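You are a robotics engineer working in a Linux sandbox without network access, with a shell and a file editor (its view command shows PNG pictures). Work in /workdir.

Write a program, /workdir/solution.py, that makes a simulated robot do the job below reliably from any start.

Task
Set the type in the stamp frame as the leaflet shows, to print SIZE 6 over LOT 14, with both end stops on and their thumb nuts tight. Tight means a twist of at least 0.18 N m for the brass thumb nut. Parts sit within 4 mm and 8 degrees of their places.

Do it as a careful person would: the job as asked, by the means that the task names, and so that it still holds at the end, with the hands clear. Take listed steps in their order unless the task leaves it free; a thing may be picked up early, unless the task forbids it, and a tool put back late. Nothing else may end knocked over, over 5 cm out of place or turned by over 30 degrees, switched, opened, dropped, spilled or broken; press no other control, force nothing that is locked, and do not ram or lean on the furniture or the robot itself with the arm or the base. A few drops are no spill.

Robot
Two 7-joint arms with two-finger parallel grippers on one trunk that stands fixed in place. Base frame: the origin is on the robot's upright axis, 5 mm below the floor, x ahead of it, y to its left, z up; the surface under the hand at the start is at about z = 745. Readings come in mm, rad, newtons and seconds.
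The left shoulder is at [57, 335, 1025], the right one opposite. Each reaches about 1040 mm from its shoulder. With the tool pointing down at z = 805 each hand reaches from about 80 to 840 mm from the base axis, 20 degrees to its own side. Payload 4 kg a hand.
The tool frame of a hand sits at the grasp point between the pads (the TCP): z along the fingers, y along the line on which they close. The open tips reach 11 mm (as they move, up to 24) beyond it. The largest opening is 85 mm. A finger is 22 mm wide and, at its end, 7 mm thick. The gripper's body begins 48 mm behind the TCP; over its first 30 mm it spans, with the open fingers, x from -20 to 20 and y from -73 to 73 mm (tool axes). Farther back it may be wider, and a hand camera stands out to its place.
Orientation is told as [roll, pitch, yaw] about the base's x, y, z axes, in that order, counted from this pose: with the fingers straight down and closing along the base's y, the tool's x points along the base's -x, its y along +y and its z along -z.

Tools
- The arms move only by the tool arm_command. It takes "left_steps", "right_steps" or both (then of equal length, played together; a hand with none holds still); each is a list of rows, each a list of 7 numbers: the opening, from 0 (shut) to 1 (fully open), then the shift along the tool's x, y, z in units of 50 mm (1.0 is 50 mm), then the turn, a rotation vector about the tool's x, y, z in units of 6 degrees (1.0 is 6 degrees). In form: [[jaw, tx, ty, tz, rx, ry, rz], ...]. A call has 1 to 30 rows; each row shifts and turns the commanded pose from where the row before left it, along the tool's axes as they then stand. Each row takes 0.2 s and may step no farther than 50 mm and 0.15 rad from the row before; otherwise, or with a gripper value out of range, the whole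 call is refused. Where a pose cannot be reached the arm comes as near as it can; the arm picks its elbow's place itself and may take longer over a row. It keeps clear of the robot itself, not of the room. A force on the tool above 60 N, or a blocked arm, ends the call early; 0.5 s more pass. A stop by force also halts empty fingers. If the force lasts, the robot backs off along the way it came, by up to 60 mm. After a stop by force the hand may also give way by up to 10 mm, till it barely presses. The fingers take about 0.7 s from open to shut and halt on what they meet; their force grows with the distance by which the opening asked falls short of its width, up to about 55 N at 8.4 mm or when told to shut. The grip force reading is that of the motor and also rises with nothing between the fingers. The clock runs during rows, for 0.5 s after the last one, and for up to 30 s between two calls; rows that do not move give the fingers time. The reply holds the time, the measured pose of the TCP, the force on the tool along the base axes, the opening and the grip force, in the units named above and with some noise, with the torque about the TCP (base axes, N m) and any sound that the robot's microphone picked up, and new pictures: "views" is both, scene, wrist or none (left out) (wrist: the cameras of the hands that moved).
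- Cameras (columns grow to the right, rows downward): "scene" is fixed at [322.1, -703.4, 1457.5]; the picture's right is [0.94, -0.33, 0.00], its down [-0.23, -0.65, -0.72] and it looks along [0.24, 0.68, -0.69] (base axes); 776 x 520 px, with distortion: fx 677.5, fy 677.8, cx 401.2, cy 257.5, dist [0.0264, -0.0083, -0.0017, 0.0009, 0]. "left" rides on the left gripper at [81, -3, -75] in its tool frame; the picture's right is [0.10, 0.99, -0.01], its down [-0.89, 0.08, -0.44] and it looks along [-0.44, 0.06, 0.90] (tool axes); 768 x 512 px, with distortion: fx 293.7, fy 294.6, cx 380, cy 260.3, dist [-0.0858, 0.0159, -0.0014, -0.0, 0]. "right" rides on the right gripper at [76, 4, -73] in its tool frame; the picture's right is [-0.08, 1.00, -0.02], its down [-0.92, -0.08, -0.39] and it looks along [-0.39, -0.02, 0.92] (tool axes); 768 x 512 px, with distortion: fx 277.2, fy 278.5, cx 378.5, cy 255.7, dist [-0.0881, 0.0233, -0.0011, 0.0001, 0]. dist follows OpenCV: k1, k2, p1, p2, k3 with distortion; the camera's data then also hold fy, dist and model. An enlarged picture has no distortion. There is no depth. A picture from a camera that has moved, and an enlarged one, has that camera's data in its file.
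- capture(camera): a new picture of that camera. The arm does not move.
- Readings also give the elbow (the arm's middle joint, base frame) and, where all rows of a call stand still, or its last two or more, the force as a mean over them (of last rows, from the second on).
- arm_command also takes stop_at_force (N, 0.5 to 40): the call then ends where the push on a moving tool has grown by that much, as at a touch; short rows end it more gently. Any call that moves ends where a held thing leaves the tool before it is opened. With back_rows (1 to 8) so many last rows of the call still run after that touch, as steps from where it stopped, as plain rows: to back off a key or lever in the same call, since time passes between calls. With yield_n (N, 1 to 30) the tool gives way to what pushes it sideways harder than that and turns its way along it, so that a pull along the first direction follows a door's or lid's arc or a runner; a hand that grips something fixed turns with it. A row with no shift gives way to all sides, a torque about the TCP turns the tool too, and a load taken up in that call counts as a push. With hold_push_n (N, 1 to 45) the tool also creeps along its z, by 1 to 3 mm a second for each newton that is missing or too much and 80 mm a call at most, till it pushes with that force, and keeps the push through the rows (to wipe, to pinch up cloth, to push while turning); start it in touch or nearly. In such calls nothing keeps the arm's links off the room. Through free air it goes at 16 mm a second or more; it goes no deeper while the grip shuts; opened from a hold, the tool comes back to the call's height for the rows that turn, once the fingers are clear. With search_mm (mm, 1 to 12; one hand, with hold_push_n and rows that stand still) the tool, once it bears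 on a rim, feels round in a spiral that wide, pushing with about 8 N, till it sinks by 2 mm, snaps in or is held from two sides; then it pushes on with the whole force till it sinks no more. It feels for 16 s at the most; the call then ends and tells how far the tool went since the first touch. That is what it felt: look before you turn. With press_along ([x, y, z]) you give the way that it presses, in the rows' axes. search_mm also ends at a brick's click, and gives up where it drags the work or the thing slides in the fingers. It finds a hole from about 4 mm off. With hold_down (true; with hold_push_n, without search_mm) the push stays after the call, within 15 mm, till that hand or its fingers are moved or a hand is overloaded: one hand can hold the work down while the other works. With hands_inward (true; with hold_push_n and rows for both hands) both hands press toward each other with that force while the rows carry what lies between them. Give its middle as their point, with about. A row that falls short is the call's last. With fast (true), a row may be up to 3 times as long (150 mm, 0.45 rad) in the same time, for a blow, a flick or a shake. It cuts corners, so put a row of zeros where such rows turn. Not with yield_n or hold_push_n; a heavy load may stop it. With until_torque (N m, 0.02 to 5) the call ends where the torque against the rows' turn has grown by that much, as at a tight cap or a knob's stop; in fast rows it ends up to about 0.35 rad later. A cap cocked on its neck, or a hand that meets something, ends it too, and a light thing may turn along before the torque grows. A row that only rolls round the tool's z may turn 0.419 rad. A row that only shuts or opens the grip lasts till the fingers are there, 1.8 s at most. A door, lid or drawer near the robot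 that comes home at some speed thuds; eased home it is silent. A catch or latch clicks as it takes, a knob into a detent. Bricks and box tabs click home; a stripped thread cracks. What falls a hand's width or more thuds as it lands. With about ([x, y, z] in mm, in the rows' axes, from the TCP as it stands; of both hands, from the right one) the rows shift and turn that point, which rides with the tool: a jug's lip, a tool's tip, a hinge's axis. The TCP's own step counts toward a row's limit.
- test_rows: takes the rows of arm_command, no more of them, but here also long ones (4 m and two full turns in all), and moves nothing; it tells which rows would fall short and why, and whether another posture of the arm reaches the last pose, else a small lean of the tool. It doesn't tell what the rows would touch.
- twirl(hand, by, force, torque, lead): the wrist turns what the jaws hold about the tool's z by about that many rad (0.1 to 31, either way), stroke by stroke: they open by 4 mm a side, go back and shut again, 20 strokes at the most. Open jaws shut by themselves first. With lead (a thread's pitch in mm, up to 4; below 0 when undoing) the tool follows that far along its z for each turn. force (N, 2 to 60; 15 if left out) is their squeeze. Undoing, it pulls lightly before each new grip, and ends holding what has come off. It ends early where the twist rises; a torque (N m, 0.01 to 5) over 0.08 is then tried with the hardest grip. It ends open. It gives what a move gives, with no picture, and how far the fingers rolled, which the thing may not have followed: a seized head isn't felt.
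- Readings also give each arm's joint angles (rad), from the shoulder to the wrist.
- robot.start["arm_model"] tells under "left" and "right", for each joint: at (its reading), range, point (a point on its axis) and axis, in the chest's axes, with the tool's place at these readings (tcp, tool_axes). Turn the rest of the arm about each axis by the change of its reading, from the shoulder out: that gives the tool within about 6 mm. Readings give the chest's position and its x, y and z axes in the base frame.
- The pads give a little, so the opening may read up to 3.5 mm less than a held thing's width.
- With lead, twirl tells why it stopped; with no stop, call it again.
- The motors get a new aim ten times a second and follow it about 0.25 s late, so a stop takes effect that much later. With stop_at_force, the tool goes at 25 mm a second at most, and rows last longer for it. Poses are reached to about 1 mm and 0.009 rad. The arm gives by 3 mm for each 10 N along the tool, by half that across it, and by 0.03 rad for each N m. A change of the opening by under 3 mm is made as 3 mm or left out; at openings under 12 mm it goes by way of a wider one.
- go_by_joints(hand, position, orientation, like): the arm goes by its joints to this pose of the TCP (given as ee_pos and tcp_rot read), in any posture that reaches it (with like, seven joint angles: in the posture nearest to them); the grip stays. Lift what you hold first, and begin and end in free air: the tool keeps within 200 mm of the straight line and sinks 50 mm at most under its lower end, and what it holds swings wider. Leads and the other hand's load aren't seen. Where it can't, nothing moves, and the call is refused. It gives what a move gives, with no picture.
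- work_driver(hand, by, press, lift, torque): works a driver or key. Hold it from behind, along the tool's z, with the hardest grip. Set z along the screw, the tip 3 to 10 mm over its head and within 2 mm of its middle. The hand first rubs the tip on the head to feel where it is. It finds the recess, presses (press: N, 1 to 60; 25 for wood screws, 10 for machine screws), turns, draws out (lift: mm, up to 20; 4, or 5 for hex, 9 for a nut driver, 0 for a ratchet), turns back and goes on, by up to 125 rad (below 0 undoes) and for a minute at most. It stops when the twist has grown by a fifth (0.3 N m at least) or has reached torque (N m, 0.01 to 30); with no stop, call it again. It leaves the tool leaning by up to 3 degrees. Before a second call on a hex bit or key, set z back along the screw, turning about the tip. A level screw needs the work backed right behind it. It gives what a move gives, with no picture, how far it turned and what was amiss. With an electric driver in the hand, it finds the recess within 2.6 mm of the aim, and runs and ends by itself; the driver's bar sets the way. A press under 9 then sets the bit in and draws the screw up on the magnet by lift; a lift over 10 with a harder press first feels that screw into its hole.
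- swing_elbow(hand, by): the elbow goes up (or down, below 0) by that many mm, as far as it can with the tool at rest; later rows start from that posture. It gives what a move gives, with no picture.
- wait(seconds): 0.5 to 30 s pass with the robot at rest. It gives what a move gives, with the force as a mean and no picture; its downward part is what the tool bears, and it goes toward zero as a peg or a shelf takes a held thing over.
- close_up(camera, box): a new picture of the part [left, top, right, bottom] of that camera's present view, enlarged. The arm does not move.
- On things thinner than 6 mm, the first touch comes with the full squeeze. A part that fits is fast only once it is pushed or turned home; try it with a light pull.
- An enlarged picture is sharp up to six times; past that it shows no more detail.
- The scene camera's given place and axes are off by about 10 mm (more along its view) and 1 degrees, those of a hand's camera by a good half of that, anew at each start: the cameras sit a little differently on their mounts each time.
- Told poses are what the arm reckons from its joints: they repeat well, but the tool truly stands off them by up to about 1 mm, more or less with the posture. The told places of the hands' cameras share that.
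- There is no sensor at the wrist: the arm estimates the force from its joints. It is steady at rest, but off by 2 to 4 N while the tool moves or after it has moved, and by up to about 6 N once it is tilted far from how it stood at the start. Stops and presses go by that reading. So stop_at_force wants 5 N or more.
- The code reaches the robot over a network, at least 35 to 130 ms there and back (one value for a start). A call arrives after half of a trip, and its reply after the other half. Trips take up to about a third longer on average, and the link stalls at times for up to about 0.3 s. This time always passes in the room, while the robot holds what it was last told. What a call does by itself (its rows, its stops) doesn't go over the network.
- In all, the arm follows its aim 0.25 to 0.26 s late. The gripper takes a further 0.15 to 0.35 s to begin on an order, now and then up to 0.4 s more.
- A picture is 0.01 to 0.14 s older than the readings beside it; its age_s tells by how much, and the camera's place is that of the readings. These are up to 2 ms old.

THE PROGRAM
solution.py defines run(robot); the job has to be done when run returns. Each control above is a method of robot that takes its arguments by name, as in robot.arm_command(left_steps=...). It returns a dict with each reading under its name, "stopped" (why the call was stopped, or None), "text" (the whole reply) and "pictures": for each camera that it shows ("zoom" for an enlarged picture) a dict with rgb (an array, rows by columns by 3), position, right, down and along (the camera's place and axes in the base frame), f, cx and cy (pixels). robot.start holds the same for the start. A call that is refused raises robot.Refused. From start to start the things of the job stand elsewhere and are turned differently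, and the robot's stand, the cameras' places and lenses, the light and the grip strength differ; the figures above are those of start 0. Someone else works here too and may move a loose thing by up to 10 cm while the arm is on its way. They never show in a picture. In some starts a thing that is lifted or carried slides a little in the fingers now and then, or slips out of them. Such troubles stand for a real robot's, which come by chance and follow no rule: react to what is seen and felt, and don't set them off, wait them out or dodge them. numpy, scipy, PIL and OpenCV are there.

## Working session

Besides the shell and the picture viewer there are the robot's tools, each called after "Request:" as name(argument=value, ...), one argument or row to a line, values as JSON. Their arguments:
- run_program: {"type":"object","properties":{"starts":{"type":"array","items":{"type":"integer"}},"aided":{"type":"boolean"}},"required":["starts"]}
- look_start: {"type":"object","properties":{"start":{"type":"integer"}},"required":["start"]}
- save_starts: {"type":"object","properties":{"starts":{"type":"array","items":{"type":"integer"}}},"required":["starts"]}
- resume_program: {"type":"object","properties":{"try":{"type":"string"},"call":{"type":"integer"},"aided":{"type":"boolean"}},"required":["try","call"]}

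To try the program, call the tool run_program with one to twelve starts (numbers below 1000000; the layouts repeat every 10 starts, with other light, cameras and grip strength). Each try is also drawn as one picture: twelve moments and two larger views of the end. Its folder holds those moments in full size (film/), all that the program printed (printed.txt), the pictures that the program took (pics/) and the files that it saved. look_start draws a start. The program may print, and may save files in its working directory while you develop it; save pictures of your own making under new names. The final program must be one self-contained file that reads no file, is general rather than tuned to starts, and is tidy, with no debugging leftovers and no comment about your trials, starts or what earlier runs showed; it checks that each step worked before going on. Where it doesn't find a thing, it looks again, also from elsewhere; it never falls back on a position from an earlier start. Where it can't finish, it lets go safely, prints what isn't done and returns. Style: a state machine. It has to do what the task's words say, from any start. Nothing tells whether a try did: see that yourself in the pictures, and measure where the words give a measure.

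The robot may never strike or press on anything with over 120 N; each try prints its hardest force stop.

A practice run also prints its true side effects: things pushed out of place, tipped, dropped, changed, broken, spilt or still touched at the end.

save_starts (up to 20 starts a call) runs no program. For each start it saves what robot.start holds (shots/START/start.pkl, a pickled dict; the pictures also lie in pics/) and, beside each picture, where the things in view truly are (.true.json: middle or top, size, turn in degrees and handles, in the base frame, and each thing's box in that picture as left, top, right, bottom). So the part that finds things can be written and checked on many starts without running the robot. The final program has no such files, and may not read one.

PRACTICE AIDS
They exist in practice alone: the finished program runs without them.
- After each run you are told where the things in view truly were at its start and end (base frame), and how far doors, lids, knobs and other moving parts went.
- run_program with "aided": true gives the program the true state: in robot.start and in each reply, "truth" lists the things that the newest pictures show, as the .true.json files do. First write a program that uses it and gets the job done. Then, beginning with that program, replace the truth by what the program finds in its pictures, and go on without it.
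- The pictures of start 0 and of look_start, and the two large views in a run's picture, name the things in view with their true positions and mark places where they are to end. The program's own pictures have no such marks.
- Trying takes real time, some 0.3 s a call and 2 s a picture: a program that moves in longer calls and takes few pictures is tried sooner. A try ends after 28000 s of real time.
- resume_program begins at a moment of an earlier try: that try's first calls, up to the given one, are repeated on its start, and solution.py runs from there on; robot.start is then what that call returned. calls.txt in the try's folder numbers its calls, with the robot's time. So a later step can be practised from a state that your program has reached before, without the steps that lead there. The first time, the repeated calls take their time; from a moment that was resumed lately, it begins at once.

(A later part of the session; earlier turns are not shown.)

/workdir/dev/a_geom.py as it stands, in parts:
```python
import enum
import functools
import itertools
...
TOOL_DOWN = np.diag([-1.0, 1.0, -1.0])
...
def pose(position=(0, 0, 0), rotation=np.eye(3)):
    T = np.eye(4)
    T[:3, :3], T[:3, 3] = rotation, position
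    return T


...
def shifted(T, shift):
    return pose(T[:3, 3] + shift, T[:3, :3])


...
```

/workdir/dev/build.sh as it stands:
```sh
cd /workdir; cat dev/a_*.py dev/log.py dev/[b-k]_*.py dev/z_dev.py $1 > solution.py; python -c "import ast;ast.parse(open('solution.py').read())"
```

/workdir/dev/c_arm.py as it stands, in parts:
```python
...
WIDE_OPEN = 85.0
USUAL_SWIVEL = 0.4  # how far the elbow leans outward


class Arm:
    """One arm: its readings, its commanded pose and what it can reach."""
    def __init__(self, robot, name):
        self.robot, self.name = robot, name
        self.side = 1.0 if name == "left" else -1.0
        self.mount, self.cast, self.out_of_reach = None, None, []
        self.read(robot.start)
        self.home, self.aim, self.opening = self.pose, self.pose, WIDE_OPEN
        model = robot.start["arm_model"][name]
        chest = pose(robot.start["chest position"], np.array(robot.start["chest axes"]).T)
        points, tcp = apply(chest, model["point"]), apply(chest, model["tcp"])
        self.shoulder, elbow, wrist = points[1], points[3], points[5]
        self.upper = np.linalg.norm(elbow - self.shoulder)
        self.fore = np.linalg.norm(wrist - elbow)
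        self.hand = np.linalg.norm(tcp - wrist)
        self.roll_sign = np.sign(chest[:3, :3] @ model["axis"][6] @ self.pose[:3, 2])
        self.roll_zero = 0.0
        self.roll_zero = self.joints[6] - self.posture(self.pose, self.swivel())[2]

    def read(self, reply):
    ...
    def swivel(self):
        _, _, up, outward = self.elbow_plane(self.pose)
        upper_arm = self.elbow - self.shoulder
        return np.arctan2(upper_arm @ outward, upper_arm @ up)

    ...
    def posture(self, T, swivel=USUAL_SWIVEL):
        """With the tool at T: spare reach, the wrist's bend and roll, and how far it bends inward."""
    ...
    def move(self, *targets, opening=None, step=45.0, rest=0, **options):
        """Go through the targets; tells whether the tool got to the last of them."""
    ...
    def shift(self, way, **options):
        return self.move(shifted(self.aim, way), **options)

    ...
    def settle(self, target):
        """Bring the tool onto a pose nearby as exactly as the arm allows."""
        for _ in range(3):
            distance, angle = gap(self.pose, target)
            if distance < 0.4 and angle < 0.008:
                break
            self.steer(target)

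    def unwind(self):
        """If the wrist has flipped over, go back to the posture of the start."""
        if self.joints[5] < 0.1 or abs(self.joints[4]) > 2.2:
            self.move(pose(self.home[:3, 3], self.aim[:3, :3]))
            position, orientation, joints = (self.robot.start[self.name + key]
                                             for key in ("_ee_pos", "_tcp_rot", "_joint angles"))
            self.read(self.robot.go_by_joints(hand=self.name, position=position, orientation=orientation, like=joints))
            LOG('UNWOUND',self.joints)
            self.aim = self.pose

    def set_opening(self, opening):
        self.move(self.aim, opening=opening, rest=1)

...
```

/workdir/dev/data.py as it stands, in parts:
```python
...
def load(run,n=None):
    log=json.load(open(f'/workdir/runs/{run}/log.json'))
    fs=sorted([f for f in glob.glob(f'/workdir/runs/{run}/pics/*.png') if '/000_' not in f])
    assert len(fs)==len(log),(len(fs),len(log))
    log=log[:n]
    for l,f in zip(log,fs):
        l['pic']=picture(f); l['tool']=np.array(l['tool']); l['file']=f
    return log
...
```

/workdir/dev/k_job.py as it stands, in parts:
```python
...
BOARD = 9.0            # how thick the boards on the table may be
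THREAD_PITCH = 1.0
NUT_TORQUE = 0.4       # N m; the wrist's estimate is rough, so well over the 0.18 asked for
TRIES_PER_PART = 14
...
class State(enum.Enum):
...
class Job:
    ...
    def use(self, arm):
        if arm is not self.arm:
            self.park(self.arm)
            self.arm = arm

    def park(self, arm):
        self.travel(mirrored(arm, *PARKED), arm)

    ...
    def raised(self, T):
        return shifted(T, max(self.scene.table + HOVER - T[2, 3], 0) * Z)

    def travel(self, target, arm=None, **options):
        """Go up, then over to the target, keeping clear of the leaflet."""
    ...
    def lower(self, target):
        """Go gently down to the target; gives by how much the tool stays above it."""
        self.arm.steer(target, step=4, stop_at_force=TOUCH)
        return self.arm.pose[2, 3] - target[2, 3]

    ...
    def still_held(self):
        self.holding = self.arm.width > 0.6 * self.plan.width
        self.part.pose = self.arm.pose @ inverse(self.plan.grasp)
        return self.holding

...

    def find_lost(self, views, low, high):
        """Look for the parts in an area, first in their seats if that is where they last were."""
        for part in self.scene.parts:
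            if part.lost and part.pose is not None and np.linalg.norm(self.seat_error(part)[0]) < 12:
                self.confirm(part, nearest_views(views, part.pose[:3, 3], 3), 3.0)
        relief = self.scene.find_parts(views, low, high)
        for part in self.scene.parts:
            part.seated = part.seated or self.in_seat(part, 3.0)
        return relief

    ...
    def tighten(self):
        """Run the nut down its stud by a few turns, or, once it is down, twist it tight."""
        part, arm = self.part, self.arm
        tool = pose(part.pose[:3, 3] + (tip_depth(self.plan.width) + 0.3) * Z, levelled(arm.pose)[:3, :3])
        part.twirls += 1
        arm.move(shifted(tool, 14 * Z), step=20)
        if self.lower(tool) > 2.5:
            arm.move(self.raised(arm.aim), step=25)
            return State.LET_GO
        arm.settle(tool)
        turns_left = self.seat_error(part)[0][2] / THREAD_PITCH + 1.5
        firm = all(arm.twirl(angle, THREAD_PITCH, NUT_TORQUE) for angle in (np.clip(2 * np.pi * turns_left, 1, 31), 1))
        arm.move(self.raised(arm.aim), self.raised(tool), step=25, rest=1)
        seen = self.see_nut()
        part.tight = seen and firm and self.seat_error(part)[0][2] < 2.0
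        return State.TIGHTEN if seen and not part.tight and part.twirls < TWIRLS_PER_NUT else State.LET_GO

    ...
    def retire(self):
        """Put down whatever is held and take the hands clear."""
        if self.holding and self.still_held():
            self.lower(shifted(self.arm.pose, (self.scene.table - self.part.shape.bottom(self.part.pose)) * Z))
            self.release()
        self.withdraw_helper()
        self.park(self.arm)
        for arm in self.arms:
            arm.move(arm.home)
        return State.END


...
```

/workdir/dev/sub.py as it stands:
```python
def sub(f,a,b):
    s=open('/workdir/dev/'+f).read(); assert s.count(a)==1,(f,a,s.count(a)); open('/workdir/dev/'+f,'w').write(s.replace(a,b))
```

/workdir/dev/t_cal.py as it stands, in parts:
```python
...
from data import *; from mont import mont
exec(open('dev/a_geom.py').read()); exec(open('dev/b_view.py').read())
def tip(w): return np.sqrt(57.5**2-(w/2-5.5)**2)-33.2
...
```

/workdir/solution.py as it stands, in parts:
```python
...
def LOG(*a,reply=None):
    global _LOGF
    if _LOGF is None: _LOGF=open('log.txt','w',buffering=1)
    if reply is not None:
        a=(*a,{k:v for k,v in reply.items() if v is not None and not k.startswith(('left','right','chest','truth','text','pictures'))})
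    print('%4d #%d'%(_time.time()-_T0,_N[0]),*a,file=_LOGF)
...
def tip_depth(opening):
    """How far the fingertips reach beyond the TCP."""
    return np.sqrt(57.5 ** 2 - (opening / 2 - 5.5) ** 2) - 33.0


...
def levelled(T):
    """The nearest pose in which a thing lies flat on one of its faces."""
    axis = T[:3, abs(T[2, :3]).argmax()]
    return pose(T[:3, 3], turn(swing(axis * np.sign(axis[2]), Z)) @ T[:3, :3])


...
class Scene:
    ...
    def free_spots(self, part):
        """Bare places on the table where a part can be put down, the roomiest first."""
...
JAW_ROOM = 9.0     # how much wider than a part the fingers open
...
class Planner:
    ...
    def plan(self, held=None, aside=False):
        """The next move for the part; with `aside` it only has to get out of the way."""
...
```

```bash
cd /workdir; cat dev/i_scene.py; sed -n 1,140p dev/d_shape.py
```

```text
# ---------------------------------------------------------------- what lies where

@dataclass(eq=False)
class Part:
    """A thing to be set: `seat` is its place in the frame's axes, `pose` where it was last seen."""
    shape: Shape
    seat: np.ndarray
    pose: np.ndarray = None
    lost: bool = True
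    way_known: bool = False
    seated: bool = False
    tight: bool = False
    tries: int = 0
    twirls: int = 0

    @property
    def done(self):
        return self.seated and (self.tight or self.shape.name != NUT)


def parts_in_order(scale):
    parts = []
    for y, names in LINES:
        x = END_WALL * scale
        for name in names:
            shape = (type_shape if name in TYPE else spacer_shape)(name, scale)
            parts.append(Part(shape, pose((x - shape.half[0], y * scale, FLOOR * scale + shape.half[2]))))
            x -= 2 * shape.half[0]
    for shape, base in ((stop_shape(scale), FLOOR), (nut_shape(scale), FLOOR + STOP_SIZE[2])):
        parts += [Part(shape, pose(np.multiply((STUD_X, y, base), scale) + shape.half * Z)) for y, _ in LINES]
    return parts


def leaflet_points(features, views, table):
    """Points round the leaflet's stand, from the features seen on its sloping face."""
    high = features[features[:, 2] > table + 45]
    if len(high) < 15:
        return np.zeros((0, 3))
    trios = high[np.random.default_rng(0).integers(len(high), size=(200, 3))]
    normals = unit(np.cross(trios[:, 1] - trios[:, 0], trios[:, 2] - trios[:, 0]) + 1e-6)
    near = abs(normals @ high.T - (normals * trios[:, 0]).sum(1)[:, None]) < 4
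    face = high[near[near.sum(1).argmax()]]
    normal = np.linalg.svd(face - face.mean(0), full_matrices=False)[2][2]
    normal *= -np.sign(normal[0])
    across = unit(np.cross(Z, normal))
    up = np.cross(normal, across)
    T = pose(face.mean(0) + up * (table - face[:, 2].mean()) / max(up[2], 0.3), np.c_[across, up, normal])
    band = apply(T, np.mgrid[-400:400:2, 15:90:5, 0:1][..., 0].T)
    steps = np.zeros(400)
    for view in views:
        if (view.eye - T[:3, 3]) @ normal > 50:
            slope = ndimage.gaussian_filter1d(sample(view.tone[..., 0], view.project(band)), 1.5, 1, 1)
            steps += (np.clip(slope, -0.1, 0.1) * ndimage.minimum_filter1d(view.shows(band), 9, 1)).sum(0)
    first, last = max(((i, j) for i in range(400) for j in range(i + 185, min(i + 235, 400))),
                      key=lambda sides: steps[sides[0]] - steps[sides[1]])
    points = apply(T, box_surface((2 * first - 402, 0, -120), (2 * last - 398, 300, 1), 9.0))
    return points[(points[:, 2] > table) & (points[:, 2] < table + 290)]


class Scene:
    """The frame, the parts and everything else that stands on the table."""

    def __init__(self, frame_pose, scale):
        self.frame, self.frame_pose, self.scale = frame_shape(scale), frame_pose, scale
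        self.parts = parts_in_order(scale)
        self.leaflet, self.clutter, self.visited = np.zeros((0, 3)), np.zeros((0, 3)), np.zeros((0, 2))
        self.empty_places, self.frame_lost = [], False

    @property
    def table(self):
        return self.frame_pose[2, 3]

    def things(self, without=None):
        return [(self.frame, self.frame_pose)] + [(part.shape, part.pose) for part in self.parts
                                                  if part is not without and not part.lost]

    def solids(self, point, without=None):
        """The boxes near a point that may hide something there."""
        return [solid for shape, T in self.things(without) for solid in shape.solids(T)
                if np.linalg.norm(T[:3, 3] - point) < 60 + shape.half[0]]

    def obstacles(self, without=None):
        points = np.concatenate([self.leaflet] + [apply(T, shape.surface) for shape, T in self.things(without)])
        return points[points[:, 2] > self.table + 4]

    def put_frame(self, T):
        for part in self.parts:
            if part.seated:
                part.pose = T @ inverse(self.frame_pose) @ part.pose
        self.frame_pose = T

    def refit_frame(self, views, held=()):
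        """Follow the frame to where the views show it; tells whether it is there."""
        solids = [*held, *(solid for part in self.parts if part.seated for solid in part.shape.solids(part.pose))]
        T, share = fit(self.frame, self.frame_pose, views, (4, 2.5, 1.5, 1, 1), LEVEL, solids)
        LOG('  frame',round(share,2),T[:3,3].round(1),(T[:3,3]-self.frame_pose[:3,3]).round(1),round(gap(T,self.frame_pose)[1],3))
        self.frame_lost = share < 0.45
        if not self.frame_lost:
            self.put_frame(T)
        return not self.frame_lost

    def find_frame_again(self, views):
        """Find the frame where it was or, failing that, anywhere in the views; tells whether it is there."""
        fittings = [(part.shape, part.seat[:3, 3]) for part in self.parts if part.seated]
        self.refit_frame(nearest_views(views, self.frame_pose[:3, 3], 6))
        for shape in (filled(self.frame, fittings), self.frame):
            if self.frame_lost:
                T, share = find_moved(shape, views, self.table)
                LOG('frame moved',T[:3,3],share)
                self.frame_lost = share < 0.42
                if not self.frame_lost:
                    self.put_frame(T)
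        return not self.frame_lost

    def refit(self, part, views):
        """Follow a loose part to where the views show it; tells whether it is there."""
        solids = self.solids(part.pose[:3, 3], part)
        T, share = fit(part.shape, part.pose, views, (4, 2.5, 1.5, 1, 1), sliding(part.pose, (X, Y), Z), solids)
        score = merit(part.shape, T, share, views, solids)
        LOG('  refit',part.shape.name,round(share,2),round(score,2),T[:3,3].round(1),(T[:3,3]-part.pose[:3,3]).round(1),round(gap(T,part.pose)[1],3))
        part.lost = share < 0.45 or score < 0.55
        if not part.lost:
            part.pose = pose(T[:3, 3], part.pose[:3, :3]) if part.shape.name == NUT else T
        return not part.lost

    def odds(self, shape, T, without=None):
        """From 0 to 1: a thing lies inside nothing, on something, and hardly where the fingers met nothing."""
        def depth(points, boxes):
            return max(((half - abs(apply(inverse(S) @ T, points))).min(1).max() for S, half in boxes), default=-99)

        solids, height = self.solids(T[:3, 3], without), shape.bottom(T) - self.table
        core = shape.surface.clip(3.5 - shape.half, shape.half - 3.5)
        possible = (height > -4 and (height < 14 or depth(shape.surface, solids) > -4)
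                    and depth(core, [solid for solid in solids if solid[1].min() > STUD_RADIUS + 1]) < 0.5)
        misses = sum(np.linalg.norm(T[:3, 3] - place) < 8 for place in self.empty_places)
        return possible * min(1.04 + 0.04 * height, 1) * 0.75 ** misses

    def find_parts(self, views, low, high):
        """Find anew the loose parts that were lost or last seen in the given area; gives its relief."""
        relief = Relief(views, (*np.maximum(low, ROOM_LOW), self.table), (*high, self.table + 80), (1.5, 1.5, 2.5))
        sought = [part for part in self.parts if not part.seated and (
            part.lost or ((part.pose[:2, 3] > np.add(low, 110)) & (part.pose[:2, 3] < np.add(high, -110))).all())]
        for part in sought:
            part.lost = True
        solids = [solid for shape, T in self.things() for solid in shape.solids(T)]
        relief.erase(solids)
        found = find_things(relief, views, [part.shape for part in sought], self.odds, solids)
        for part, T in zip(sought, found):
            if T is not None:
                part.pose, part.lost, part.way_known = T, False, False
        return relief

    def map_clutter(self, relief):
        """Keep what the survey saw, other than the frame and the parts, as obstacle points."""
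        points = relief.points()
        points = points[np.unique(np.round(points / 4), axis=0, return_index=True)[1]]
        points = points[KDTree(points).query(points, 3)[0][:, 2] < 6]
        known = np.concatenate([apply(T, shape.surface)[:, :2] for shape, T in self.things()])
        self.clutter = points[KDTree(known).query(points[:, :2])[0] > 4 + 0.3 * (points[:, 2] - self.table)]
        self.visited = np.r_[self.visited, known[::20]]

    def loose_parts(self):
        return [part for part in self.parts if not (part.lost or part.seated)]

    def neighbours(self, part):
        return [other for other in self.loose_parts() if other is not part and gap(other.pose, part.pose)[0] < 60]

    def over_frame(self, point, margin):
        return (abs(apply(inverse(self.frame_pose), point)) < self.frame.half + margin)[:2].all()

    def in_the_way(self, part):
        """Another part that lies where this one has to go in, the one nearest the open end first."""
        seat, later = self.frame_pose @ part.seat, self.parts[self.parts.index(part) + 1:]
        low, high = -part.shape.half - (16, 12, 0), part.shape.half + (0, 12, 40)
        for other in reversed(later):
            if not other.lost:
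                points = apply(inverse(seat) @ other.pose, other.shape.surface)
                if ((points > low) & (points < high)).all(1).any():
                    return other
        return None

    def free_spots(self, part):
        """Bare places on the table where a part can be put down, the roomiest first."""
        taken = np.r_[self.clutter, self.obstacles(part)][:, :2]
        grid = np.mgrid[330:700:15, -420:421:15].reshape(2, -1).T
        grid = grid[KDTree(self.visited).query(grid)[0] < 90]
        room = KDTree(taken).query(grid)[0]
        spots = []
        for i in np.argsort(0.1 * np.linalg.norm(grid - self.frame_pose[:2, 3], axis=1) - np.minimum(room, 85)):
            if room[i] > 50 and all(np.linalg.norm(grid[i] - spot) > 80 for spot in spots):
                spots.append(grid[i])
        return spots[:8]


# ---------------------------------------------------------------- shapes (mm, at scale 1)

def arc(cx, cy, rx, ry, start=0, end=360):
    t = np.radians(np.linspace(start, end, 21))
    return np.c_[cx + rx * np.cos(t), cy + ry * np.sin(t)]


TYPE_LENGTH, TYPE_HEIGHT, RELIEF, STROKE_RADIUS, CAP = 32.0, 21.5, 2.5, 1.85, 11.15
# Width of each block and the strokes of its mirrored character.
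TYPE = {
    "S": (20.0, [arc(0, CAP / 2, 6.15, CAP / 2, 153, -90), arc(0, -CAP / 2, 6.15, CAP / 2, 90, 333)]),
    "I": (11.0, [[(0, CAP), (0, -CAP)]]),
    "Z": (21.5, [[(6.85, CAP), (-6.85, CAP), (6.85, -CAP), (-6.85, -CAP)]]),
    "E": (18.4, [[(-5.45, CAP), (5.45, CAP), (5.45, -CAP), (-5.45, -CAP)], [(5.45, 0), (-3.3, 0)]]),
    "6": (23.1, [arc(0, -4.45, 7.63, 6.68), arc(-3.65, -4.45, 11.28, 15.6, 0, 90)]),
    "L": (17.0, [[(4.65, CAP), (4.65, -CAP), (-4.65, -CAP)]]),
    "O": (26.1, [arc(0, 0, 9.2, CAP)]),
    "T": (22.2, [[(-7.2, CAP), (7.2, CAP)], [(0, CAP), (0, -CAP)]]),
    "1": (14.5, [[(-2.8, -CAP), (-2.8, CAP), (2.8, 5.2)]]),
    "4": (24.5, [[(-4.2, -CAP), (-4.2, CAP), (8.4, -4.5), (-8.4, -4.5)]]),
}
SPACERS = {"wide spacer": 24.0, "narrow spacer": 13.7}
SPACER_HEIGHT = 20.0
STOP, STOP_SIZE, STOP_HOLE = "end stop", (31.2, 32.0, 20.0), 3.7
NUT, NUT_RADIUS, NUT_HEIGHT, NUT_HOLE, NUT_CHAMFER = "thumb nut", 12.15, 12.0, 4.0, 0.8
HUB_RADIUS, HUB_HEIGHT = 7.2, 3.0
# The frame's x runs from the studs to the end wall, its y away from the label.
FRAME_HALF = (88.0, 60.0)
FLOOR, RAIL_TOP, CHAMFER, END_WALL = 15.0, 23.9, 1.2, 76.0
CHANNEL_Y, CHANNEL_HALF = 31.0, 16.4
STUD_X, STUD_RADIUS, STUD_TOP = -60.0, 3.0, 49.0
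# Each channel's type from the end wall on, in the order of the leaflet's steps.
LINES = [(CHANNEL_Y, ["S", "I", "Z", "E", "wide spacer", "6"]),
         (-CHANNEL_Y, ["L", "O", "T", "narrow spacer", "1", "4"])]

HALF_TURNS = [np.eye(3)] + [turn(np.pi * axis) for axis in (Z, X, Y)]


def ring(count):
    angles = np.arange(count) * 2 * np.pi / count
    return np.c_[np.cos(angles), np.sin(angles), 0 * angles]


def spaced(a, b, pitch):
    """Points about `pitch` apart along a line, clear of its ends."""
    count = max(2, round(np.linalg.norm(np.subtract(b, a)) / pitch))
    return np.linspace(a, b, 2 * count + 1)[1::2]


def from_strokes(points, strokes):
    """Vectors to the points from the nearest place on the strokes."""
    a = np.concatenate([np.array(s, float)[:-1] for s in strokes])
    along = np.concatenate([np.diff(s, axis=0) for s in strokes])
    offsets = points[:, None, :2] - a
    offsets -= np.clip((offsets * along).sum(2) / (along ** 2).sum(1), 0, 1)[..., None] * along
    nearest = offsets[np.arange(len(points)), np.linalg.norm(offsets, axis=2).argmin(1)]
    return np.c_[nearest, np.zeros(len(points))]


class Shape:
    """What a thing looks like: edge points, skin points and the boxes that it fills.

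    An edge lies between two faces and is rounded by `radius`. It counts in full as an
    outline, by `crease` where both faces show, and only while `facing` faces the camera.
    """

    def __init__(self, name, material, half, symmetries, scale):
        self.name, self.material, self.symmetries, self.scale = name, material, symmetries, scale
        self.half = np.multiply(half, scale)
        self.edges, self.skin, self.boxes = np.zeros((0, 17)), np.zeros((0, 7)), []

    def add_edges(self, points, first, second, radius=0.0, crease=0.5, facing=(0, 0, 0)):
        columns = np.broadcast_arrays(points * self.scale, unit(np.cross(first, second)), first, second, facing)
        extra = np.tile([radius * self.scale, crease], (len(points), 1))
        self.edges = np.r_[self.edges, np.hstack([*columns, extra])]

    def add_skin(self, points, normals, dark=False):
        rows = np.c_[points * self.scale, normals + 0 * points, dark + np.zeros(len(points))]
        self.skin = np.r_[self.skin, rows]

    def add_box(self, low, high):
        low, high = np.multiply(low, self.scale), np.multiply(high, self.scale)
        self.boxes.append(((low + high) / 2, abs(high - low) / 2))

    def add_cuboid(self, half, radius, marking=None):
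        """`marking` gives the distance of a face's points from its dark marks (negative inside)."""
        for a, b, c in ((X, Y, Z), (Y, Z, X), (Z, X, Y)):
            for first, second in itertools.product((b, -b), (c, -c)):
                middle, length = (first + second) * (half - radius), a * (half - 1)
                self.add_edges(spaced(middle - length, middle + length, 4.0), first, second, radius)
            for normal in (a, -a):
                pitch = 2.0 if marking and a is Z else 4.0
                rows, columns = (spaced(-d * (half - 0.5), d * (half - 0.5), pitch) for d in (b, c))
                points = (rows[:, None] + columns + normal * half).reshape(-1, 3)
                clear = marking(points, normal) if marking and a is Z else np.ones(len(points))
                keep = abs(clear) > 0.5
                self.add_skin(points[keep], normal, clear[keep] < 0)

    def seen_from(self, eye):
        """Edge points, tangents, outward directions and weights for an eye in the shape's axes."""
        points, tangents, first, second, facing = np.split(self.edges[:, :15], 5, axis=1)
        radius, crease = self.edges[:, 15:].T
        sight = unit(eye - points)
        shows_first, shows_second = (sight * first).sum(1) > 0, (sight * second).sum(1) > 0
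        both = shows_first & shows_second
        outward = unit(np.cross(tangents, sight))
        outward *= np.sign((outward * (first + second)).sum(1))[:, None]
        weights = np.where(both, crease, shows_first | shows_second)
        weights *= (sight * facing).sum(1) >= 0.15 * facing.any(1)
        points = points + radius[:, None] * np.where(both[:, None], unit(first + second), outward)
        outward *= (~both & ~facing.any(1))[:, None]
        keep = weights > 0
        return points[keep], tangents[keep], outward[keep], weights[keep]

    def solids(self, T):
        return [(T @ pose(centre), half) for centre, half in self.boxes]

    def angle_between(self, first, second):
        """The angle between two rotations, as far as the shape's looks tell them apart."""
        if self.name == NUT:
            return np.arccos(np.clip(first[:, 2] @ second[:, 2], -1, 1))
        return np.arccos(np.clip((max(np.sum(first @ S * second) for S in self.symmetries) - 1) / 2, -1, 1))

    def face(self, direction):
        """The normal of the face that looks most nearly in a direction, both in the shape's own axes."""
        axis = abs(direction).argmax()
        return unit(direction * ((1, 1, 0) if self.name == NUT and axis < 2 else np.eye(3)[axis]))

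    def extent(self, direction):
        """How far the shape reaches from its origin in a direction given in its own axes."""
        if self.name == NUT:
            return self.half[0] * np.hypot(*direction[:2]) + self.half[2] * abs(direction[2])
        return max(centre @ direction + half @ abs(direction) for centre, half in self.boxes)

    def bottom(self, T):
        return T[2, 3] - self.extent(-T[2, :3])

    def surface(self):
        return np.concatenate([box_surface(centre - half, centre + half, 5.0) for centre, half in self.boxes])
```

```bash
cd /workdir; cat > /tmp/j.py <<'E'
import pickle,glob,numpy as np
np.set_printoptions(precision=2,suppress=True,linewidth=200)
def arms(o,out):
    if isinstance(o,list):
        for v in o: arms(v,out)
    elif isinstance(o,tuple) and o and o[0]=='@obj':
        if o[1]=='Arm': out.append(o[3])
        elif o[1]=='Job': arms(o[3]['arms'],out)
for r in sorted(glob.glob('runs/0[12][0189]_*')):
    try: f=open(r+'/rec.pkl','rb')
    except: continue
    out=[]
    while True:
        try: c=pickle.load(f)
        except EOFError: break
        if c[0] not in('big','truth'): arms(c[2],out)
    for h in('left','right'):
        q=np.array([a['joints'] for a in out if a['name']==h])
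        if len(q): print(r[5:],h[0],q.min(0)[:6],q.max(0)[:6])
E
python3 /tmp/j.py | tail -56; grep -h -B6 -A6 "shut on nothing" runs/021_start38/log.txt | cut -c1-250
```

```text
018_start20 l [-1.34  0.15 -1.42  0.78 -0.7   0.43] [1.29 1.46 0.44 2.13 1.04 1.84]
018_start20 r [-1.08  0.14 -0.88  0.78 -0.89  0.45] [0.96 1.24 0.86 2.25 1.13 1.61]
018_start21 l [-1.01  0.16 -0.8   1.12 -1.32  0.43] [0.96 1.34 1.83 2.15 0.7  1.76]
018_start21 r [-1.17  0.23 -1.1   0.62 -0.85  0.58] [0.76 1.41 0.45 1.8  0.99 1.5 ]
018_start22 l [-1.07  0.15 -0.87  0.92 -1.28  0.27] [1.18 1.22 1.76 2.4  0.69 1.59]
018_start22 r [-0.89  0.14 -1.01  0.65 -0.93  0.39] [1.18 1.35 0.74 2.19 0.92 1.41]
018_start23 l [-0.7   0.14 -0.56  0.72 -1.25  0.45] [1.24 1.25 1.64 2.3  0.75 1.76]
018_start23 r [-1.3   0.14 -1.29  0.86 -0.9   0.42] [1.31 1.05 0.81 2.09 0.41 1.28]
018_start25 l [-0.25  0.14 -0.03  1.4  -1.27  0.6 ] [1.34 0.93 1.89 2.   0.38 1.59]
018_start25 r [-0.4   0.15 -0.32  1.36 -1.39  0.62] [1.41 1.12 1.91 2.11 0.35 1.62]
018_start29 l [-0.96  0.15 -0.66  0.82 -1.22  0.39] [1.5  1.43 1.51 2.18 0.82 1.75]
018_start29 r [-1.34  0.17 -1.42  0.72 -0.52  0.43] [1.08 1.15 0.21 2.06 0.95 1.31]
019_start21 l [-1.02  0.14 -1.09  0.6  -1.38  0.47] [1.5  1.76 2.44 2.14 0.91 2.05]
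019_start21 r [-0.67  0.14 -0.58  0.57 -1.07  0.68] [1.36 1.36 2.03 2.14 0.46 1.72]
019_start22 l [-1.35  0.23 -1.61  0.9  -0.76  0.41] [0.75 1.51 0.62 2.33 1.26 1.57]
019_start22 r [-0.94  0.15 -0.69  0.66 -0.68  0.79] [1.05 1.22 0.7  1.82 0.92 1.58]
019_start23 l [-0.5   0.15 -0.73  0.59 -1.05  0.37] [1.1  1.18 1.76 2.34 0.84 1.72]
019_start23 r [-1.31  0.15 -1.74  1.02 -1.    0.68] [1.16 1.53 0.63 1.97 1.1  1.53]
019_start25 l [-0.38  0.14 -0.35  0.76 -1.51  0.56] [1.37 1.26 2.04 2.07 0.06 2.05]
019_start25 r [-1.14  0.15 -0.98  0.58 -0.95  0.6 ] [1.28 1.21 0.85 2.09 0.55 1.3 ]
019_start29 l [-0.77  0.14 -0.49  0.72 -1.24  0.46] [1.4  1.29 1.49 2.3  0.81 1.56]
019_start29 r [-0.7   0.17 -0.85  1.07 -0.66  0.69] [0.46 1.05 0.21 1.98 0.45 1.27]
020_start30 l [-1.35  0.25 -1.88  0.41 -0.7   0.51] [0.93 1.32 0.55 2.1  1.01 1.68]
020_start30 r [-0.66  0.15 -0.35  0.79 -0.49  0.65] [1.01 1.06 0.64 1.87 0.21 1.38]
020_start31 l [-0.88  0.15 -0.81  0.63 -0.64  0.72] [0.91 1.15 0.73 1.82 0.71 1.29]
020_start31 r [-0.64  0.13 -0.85  0.56 -1.    0.66] [1.03 1.18 0.72 1.84 0.76 1.39]
020_start32 l [-0.96  0.15 -0.88  0.7  -0.97  0.39] [1.16 1.28 0.45 2.23 0.78 1.52]
020_start32 r [-1.29  0.14 -1.26  0.48 -0.58  0.46] [0.94 1.28 0.71 2.15 1.11 1.49]
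020_start33 l [-1.22  0.17 -1.11  0.46 -0.67  0.52] [0.76 1.35 0.24 2.09 0.91 1.28]
020_start33 r [-0.26  0.14 -0.24  0.55 -0.84  0.48] [1.38 1.28 0.93 1.84 0.41 1.45]
020_start34 l [-0.73  0.14 -1.04  0.78 -1.05  0.65] [1.11 1.1  1.76 1.86 0.87 1.44]
020_start34 r [-1.34  0.22 -1.38  0.41 -0.69  0.63] [1.2  1.29 0.52 1.81 0.84 1.48]
020_start35 l [-1.34  0.14 -1.64  0.58 -1.14  0.7 ] [0.84 1.26 1.74 1.85 0.87 1.44]
020_start35 r [-1.26  0.14 -1.19  0.75 -1.17  0.44] [1.14 1.19 1.74 1.88 0.34 1.45]
020_start36 l [ 1.8  -1.01  1.15  1.84  0.83  1.64] [ 1.87 -0.9   1.25  1.85  0.91  1.77]
020_start36 r [ 0.17  0.52  0.45  1.38 -0.57  1.29] [ 0.57  0.62  1.13  1.52 -0.23  1.38]
020_start37 l [-1.16  0.14 -1.02  0.65 -1.    0.6 ] [1.13 1.18 1.75 2.08 0.77 1.55]
020_start37 r [-1.34  0.14 -1.56  0.6  -0.93  0.67] [1.12 1.2  1.72 1.85 0.61 1.44]
020_start38 l [-1.35  0.15 -1.52  0.62 -0.69  0.37] [1.04 1.23 0.36 2.02 0.89 1.42]
020_start38 r [-0.35  0.14 -0.25  0.57 -0.7   0.58] [1.4  1.21 1.75 1.85 0.21 1.46]
020_start39 l [-0.48  0.14 -0.92  0.56 -0.92  0.39] [1.55 1.22 0.94 2.23 0.78 1.47]
020_start39 r [-1.33  0.45 -1.79  0.69 -0.44  0.55] [0.8  1.21 0.48 2.02 1.13 1.59]
021_start36 l [ 1.86 -1.35  1.15  1.09  0.9   1.01] [ 3.06 -0.83  1.96  2.05  1.36  1.76]
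021_start36 r [-1.23  0.29 -1.09  0.63 -0.95  0.5 ] [0.88 1.33 0.58 1.92 0.93 1.68]
021_start37 l [-1.28  0.17 -1.23  0.66 -0.7   0.59] [0.92 1.18 0.81 1.81 0.69 1.55]
021_start37 r [-0.41  0.14 -0.29  0.67 -1.34  0.68] [1.13 1.15 0.97 1.84 0.21 1.46]
021_start38 l [-1.34  0.14 -1.59  0.6  -0.66  0.4 ] [1.17 1.17 0.61 2.02 0.95 1.42]
021_start38 r [-0.41  0.14 -0.28  0.59 -1.14  0.58] [1.67 1.22 1.76 1.85 0.17 1.51]
021_start42 l [-1.04  0.15 -0.84  0.67 -0.33  0.55] [1.13 1.23 0.53 2.12 0.79 1.34]
021_start42 r [-1.35  0.16 -1.7   0.49 -0.69  0.44] [0.79 1.31 0.44 2.15 1.53 1.49]
021_start45 l [ 1.85 -1.53  0.91  0.91  0.61  0.99] [ 3.06 -0.84  2.4   2.07  1.74  2.05]
021_start45 r [-0.31  0.14 -0.76  0.51 -1.21  0.49] [1.65 1.43 2.15 1.93 0.64 2.05]
021_start49 l [-0.52  0.15 -0.32  0.51 -0.49  0.53] [1.19 1.24 0.53 1.9  0.79 1.84]
021_start49 r [-1.35  0.3  -1.57  0.69 -0.52  0.69] [0.89 1.28 0.56 2.06 1.48 1.52]
1111 #191 TIGHTEN thumb nut
1113 #191   mv l 2 [529.4 184.5 821.8] err [ 0.2  0.2 -0.6] 0.004 F [ 0.  -1.3  1.5] w 35.9 q [0.351, 0.841, 0.977]  {'t': 1005.9}
1115 #191   mv l 4 [529.2 184.3 808.4] err [-0.3  0.4 -0.9] 0.01 F [ 0.7 -0.4  1.6] w 35.9 q [0.36, 0.81, 0.96] {'stop_at_force': 8.0} {'t': 1007.2}
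1116 #191   mv l 1 [529.7 184.1 808.7] err [ 0.4  0.3 -0.3] 0.007 F [ 0.5 -0.2  0.1] w 35.9 q [0.363, 0.799, 0.965]  {'t': 1008.0}
1118 #191   mv l 1 [529.  184.2 808.1] err [-0.   0.4 -0.6] 0.008 F [ 1.3 -1.   0.9] w 35.9 q [0.363, 0.794, 0.963]  {'t': 1008.8}
1119 #191   mv l 1 [529.4 184.1 808.4] err [ 0.5  0.5 -0.3] 0.009 F [-0.1 -0.6  0.3] w 35.9 q [0.361, 0.812, 0.967]  {'t': 1009.6}
1213 #191   twirl [ 0.6 -2.8  3.8] [0.4, -1.6, 0.9] [-2.8, -3.4, 17.9] {'stopped': 'the grip shut on nothing', 't': 1072.6, 'fingers rolled': 11.694, 'strokes': 5}
1217 #191   mv l 10 [529.4 184.5 844. ] err [ 0.1 -0.1 -0.7] 0.003 F [ 1.1 -0.7 -0.2] w 0.0 q [0.316, 0.881, 1.004]  {'t': 1075.2}
1218 #192   frame 0.76 [577.7 138.2 739. ] [0.5 0.5 0. ] 0.002
1218 #192   confirm thumb nut 0.82 0.92 [-0.  -0.   2.1] 0.0
1218 #192 TIGHTEN thumb nut
1220 #192   mv l 2 [530.  185.1 820.1] err [-0.2 -0.9 -0.7] 0.003 F [ 0.6 -0.2  1.1] w 0.0 q [0.335, 0.826, 0.99]  {'t': 1076.3}
1223 #192   mv l 4 [530.2 186.  806.8] err [-0.6 -0.6  4.9] 0.003 F [ 1.1 -0.1  1.8] w 0.0 q [0.339, 0.817, 0.986] {'stop_at_force': 8.0} {'stopped': "stopped in row 4 (left hand): the force on the tool changed by as much as was asked; the commanded 
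```

```bash
cd /workdir; grep -n "def tip_depth" -A6 dev/*.py; python3 - <<'E'
exec(open('/workdir/dev/sub.py').read())
sub('c_arm.py','''USUAL_SWIVEL = 0.4  # how far the elbow leans outward
''','''USUAL_SWIVEL = 0.4  # how far the elbow leans outward
# A place for the left hand, mirrored for the right one, and the joint angles that leave most freedom there.
READY, READY_JOINTS = (480, 240, 1040), [-0.3, 0.45, -0.8, 1.5, 0.35, 1.35, 2.6]
''')
sub('c_arm.py','''        self.roll_zero = self.joints[6] - self.posture(self.pose, self.swivel())[2]
''','''        self.roll_zero = self.joints[6] - self.posture(self.pose, self.swivel())[2] + np.pi * (self.joints[5] < 0)
''')
sub('c_arm.py','''        self.home, self.aim, self.opening = self.pose, self.pose, WIDE_OPEN
''','''        self.home = pose(np.multiply(READY, (1, self.side, 1)), TOOL_DOWN)
        self.aim, self.opening = self.pose, WIDE_OPEN
''')
sub('c_arm.py','''        """If the wrist has flipped over, go back to the posture of the start."""
        if self.joints[5] < 0.1 or abs(self.joints[4]) > 2.2:
            self.move(pose(self.home[:3, 3], self.aim[:3, :3]))
            position, orientation, joints = (self.robot.start[self.name + key]
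                                             for key in ("_ee_pos", "_tcp_rot", "_joint angles"))
            self.read(self.robot.go_by_joints(hand=self.name, position=position, orientation=orientation, like=joints))
            LOG('UNWOUND',self.joints)
            self.aim = self.pose
''','''        """If the shoulder or the wrist is flipped over, or the elbow hangs, take up a plain posture."""
        if min(self.joints[1], self.joints[5]) < 0.1 or abs(self.joints[4]) > 2.2 or abs(self.swivel()) > 1.5:
            LOG('UNWIND',self.name,self.joints,self.swivel())
            self.move(pose(self.home[:3, 3], self.aim[:3, :3]))
            with contextlib.suppress(self.robot.Refused):
                self.read(self.robot.go_by_joints(
                    hand=self.name, position=self.home[:3, 3].tolist(), orientation=[0, 0, 0], like=READY_JOINTS))
            LOG('UNWOUND',self.joints,self.swivel())
            self.aim = self.pose
''')
sub('a_geom.py','import enum\n','import contextlib\nimport enum\n')
sub('k_job.py','''            self.park(self.arm)
            self.arm = arm

''','''            self.park(self.arm)
            self.arm = arm
        arm.unwind()

''')
sub('k_job.py','''THREAD_PITCH = 1.0
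''','''ASTRIDE = 13.0         # an opening with which the fingertips pass the stud and land on the nut
THREAD_PITCH = 1.0
''')
sub('k_job.py','''        part, arm = self.part, self.arm
        tool = pose(part.pose[:3, 3] + (tip_depth(self.plan.width) + 0.3) * Z, levelled(arm.pose)[:3, :3])
        part.twirls += 1
        arm.move(shifted(tool, 14 * Z), step=20)
        if self.lower(tool) > 2.5:
            arm.move(self.raised(arm.aim), step=25)
            return State.LET_GO
        arm.settle(tool)
        turns_left''','''        part, arm = self.part, self.arm
        part.twirls += 1
        if not self.straddle_nut():
            arm.move(self.raised(arm.aim), step=25)
            return State.LET_GO
        tool = arm.pose
        turns_left''')
sub('k_job.py','''    def find_lost(self, views, low, high):
''','''    def straddle_nut(self):
        """Feel for the nut's top, then put the open fingers round its upper half; tells whether they got there."""
        arm, half = self.arm, self.part.shape.half[2]
        on_top = pose(self.part.pose[:3, 3] + (half + tip_depth(ASTRIDE)) * Z, levelled(arm.pose)[:3, :3])
        arm.move(shifted(on_top, 8 * Z), opening=ASTRIDE, step=20, rest=2)
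        higher = self.lower(shifted(on_top, -6 * Z)) - 6
        LOG('  felt',round(higher,1))
        arm.shift(4 * Z)
        arm.set_opening(self.plan.width + JAW_ROOM + 3)
        tool = shifted(on_top, (higher - half + tip_depth(self.plan.width) - tip_depth(ASTRIDE)) * Z)
        if abs(higher) > 5 or self.lower(tool) > 2.5:
            return False
        arm.settle(tool)
        return True

    def find_lost(self, views, low, high):
''')
sub('k_job.py','''        if self.holding and self.still_held():
            self.lower(''','''        if self.holding and self.still_held():
            for spot in sorted(self.scene.free_spots(self.part), key=lambda spot: -spot[1] * self.arm.side)[:3]:
                if self.travel(self.raised(pose((*spot, self.scene.table), self.arm.aim[:3, :3]))):
                    break
        if self.holding and self.still_held():
            self.lower(''')
E
sh dev/build.sh; grep -n "home" solution.py
```

```text
dev/d_shape.py:251:def tip_depth(opening):
dev/d_shape.py-252-    """How far the fingertips reach beyond the TCP."""
dev/d_shape.py-253-    return np.sqrt(57.5 ** 2 - (opening / 2 - 5.5) ** 2) - 33.0
dev/d_shape.py-254-
dev/d_shape.py-255-
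dev/d_shape.py-256-def finger_pieces(opening):
dev/d_shape.py-257-    """Corner points, in the tool's axes, of convex pieces that cover the palm and fingers."""
205:        self.home = pose(np.multiply(READY, (1, self.side, 1)), TOOL_DOWN)
332:            self.move(pose(self.home[:3, 3], self.aim[:3, :3]))
335:                    hand=self.name, position=self.home[:3, 3].tolist(), orientation=[0, 0, 0], like=READY_JOINTS))
2015:            arm.move(arm.home)
```

```bash
cd /workdir; grep -n "def straddle_nut" -A16 solution.py; grep -n "def unwind" -A12 solution.py; grep -n "def retire" -A18 solution.py; python3 -m py_compile solution.py && echo ok
```

```text
1723:    def straddle_nut(self):
1724-        """Feel for the nut's top, then put the open fingers round its upper half; tells whether they got there."""
1725-        arm, half = self.arm, self.part.shape.half[2]
1726-        on_top = pose(self.part.pose[:3, 3] + (half + tip_depth(ASTRIDE)) * Z, levelled(arm.pose)[:3, :3])
1727-        arm.move(shifted(on_top, 8 * Z), opening=ASTRIDE, step=20, rest=2)
1728-        higher = self.lower(shifted(on_top, -6 * Z)) - 6
1729-        LOG('  felt',round(higher,1))
1730-        arm.shift(4 * Z)
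1731-        arm.set_opening(self.plan.width + JAW_ROOM + 3)
1732-        tool = shifted(on_top, (higher - half + tip_depth(self.plan.width) - tip_depth(ASTRIDE)) * Z)
1733-        if abs(higher) > 5 or self.lower(tool) > 2.5:
1734-            return False
1735-        arm.settle(tool)
1736-        return True
1737-
1738-    def find_lost(self, views, low, high):
1739-        """Look for the parts in an area, first in their seats if that is where they last were."""
328:    def unwind(self):
329-        """If the shoulder or the wrist is flipped over, or the elbow hangs, take up a plain posture."""
330-        if min(self.joints[1], self.joints[5]) < 0.1 or abs(self.joints[4]) > 2.2 or abs(self.swivel()) > 1.5:
331-            LOG('UNWIND',self.name,self.joints,self.swivel())
332-            self.move(pose(self.home[:3, 3], self.aim[:3, :3]))
333-            with contextlib.suppress(self.robot.Refused):
334-                self.read(self.robot.go_by_joints(
335-                    hand=self.name, position=self.home[:3, 3].tolist(), orientation=[0, 0, 0], like=READY_JOINTS))
336-            LOG('UNWOUND',self.joints,self.swivel())
337-            self.aim = self.pose
338-
339-    def set_opening(self, opening):
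340-        self.move(self.aim, opening=opening, rest=1)
2003:    def retire(self):
2004-        """Put down whatever is held and take the hands clear."""
2005-        if self.holding and self.still_held():
2006-            for spot in sorted(self.scene.free_spots(self.part), key=lambda spot: -spot[1] * self.arm.side)[:3]:
2007-                if self.travel(self.raised(pose((*spot, self.scene.table), self.arm.aim[:3, :3]))):
2008-                    break
2009-        if self.holding and self.still_held():
2010-            self.lower(shifted(self.arm.pose, (self.scene.table - self.part.shape.bottom(self.part.pose)) * Z))
2011-            self.release()
2012-        self.withdraw_helper()
2013-        self.park(self.arm)
2014-        for arm in self.arms:
2015-            arm.move(arm.home)
2016-        return State.END
2017-
2018-
2019-def run(robot):
2020-    Job(robot).run()
2021-
ok
```

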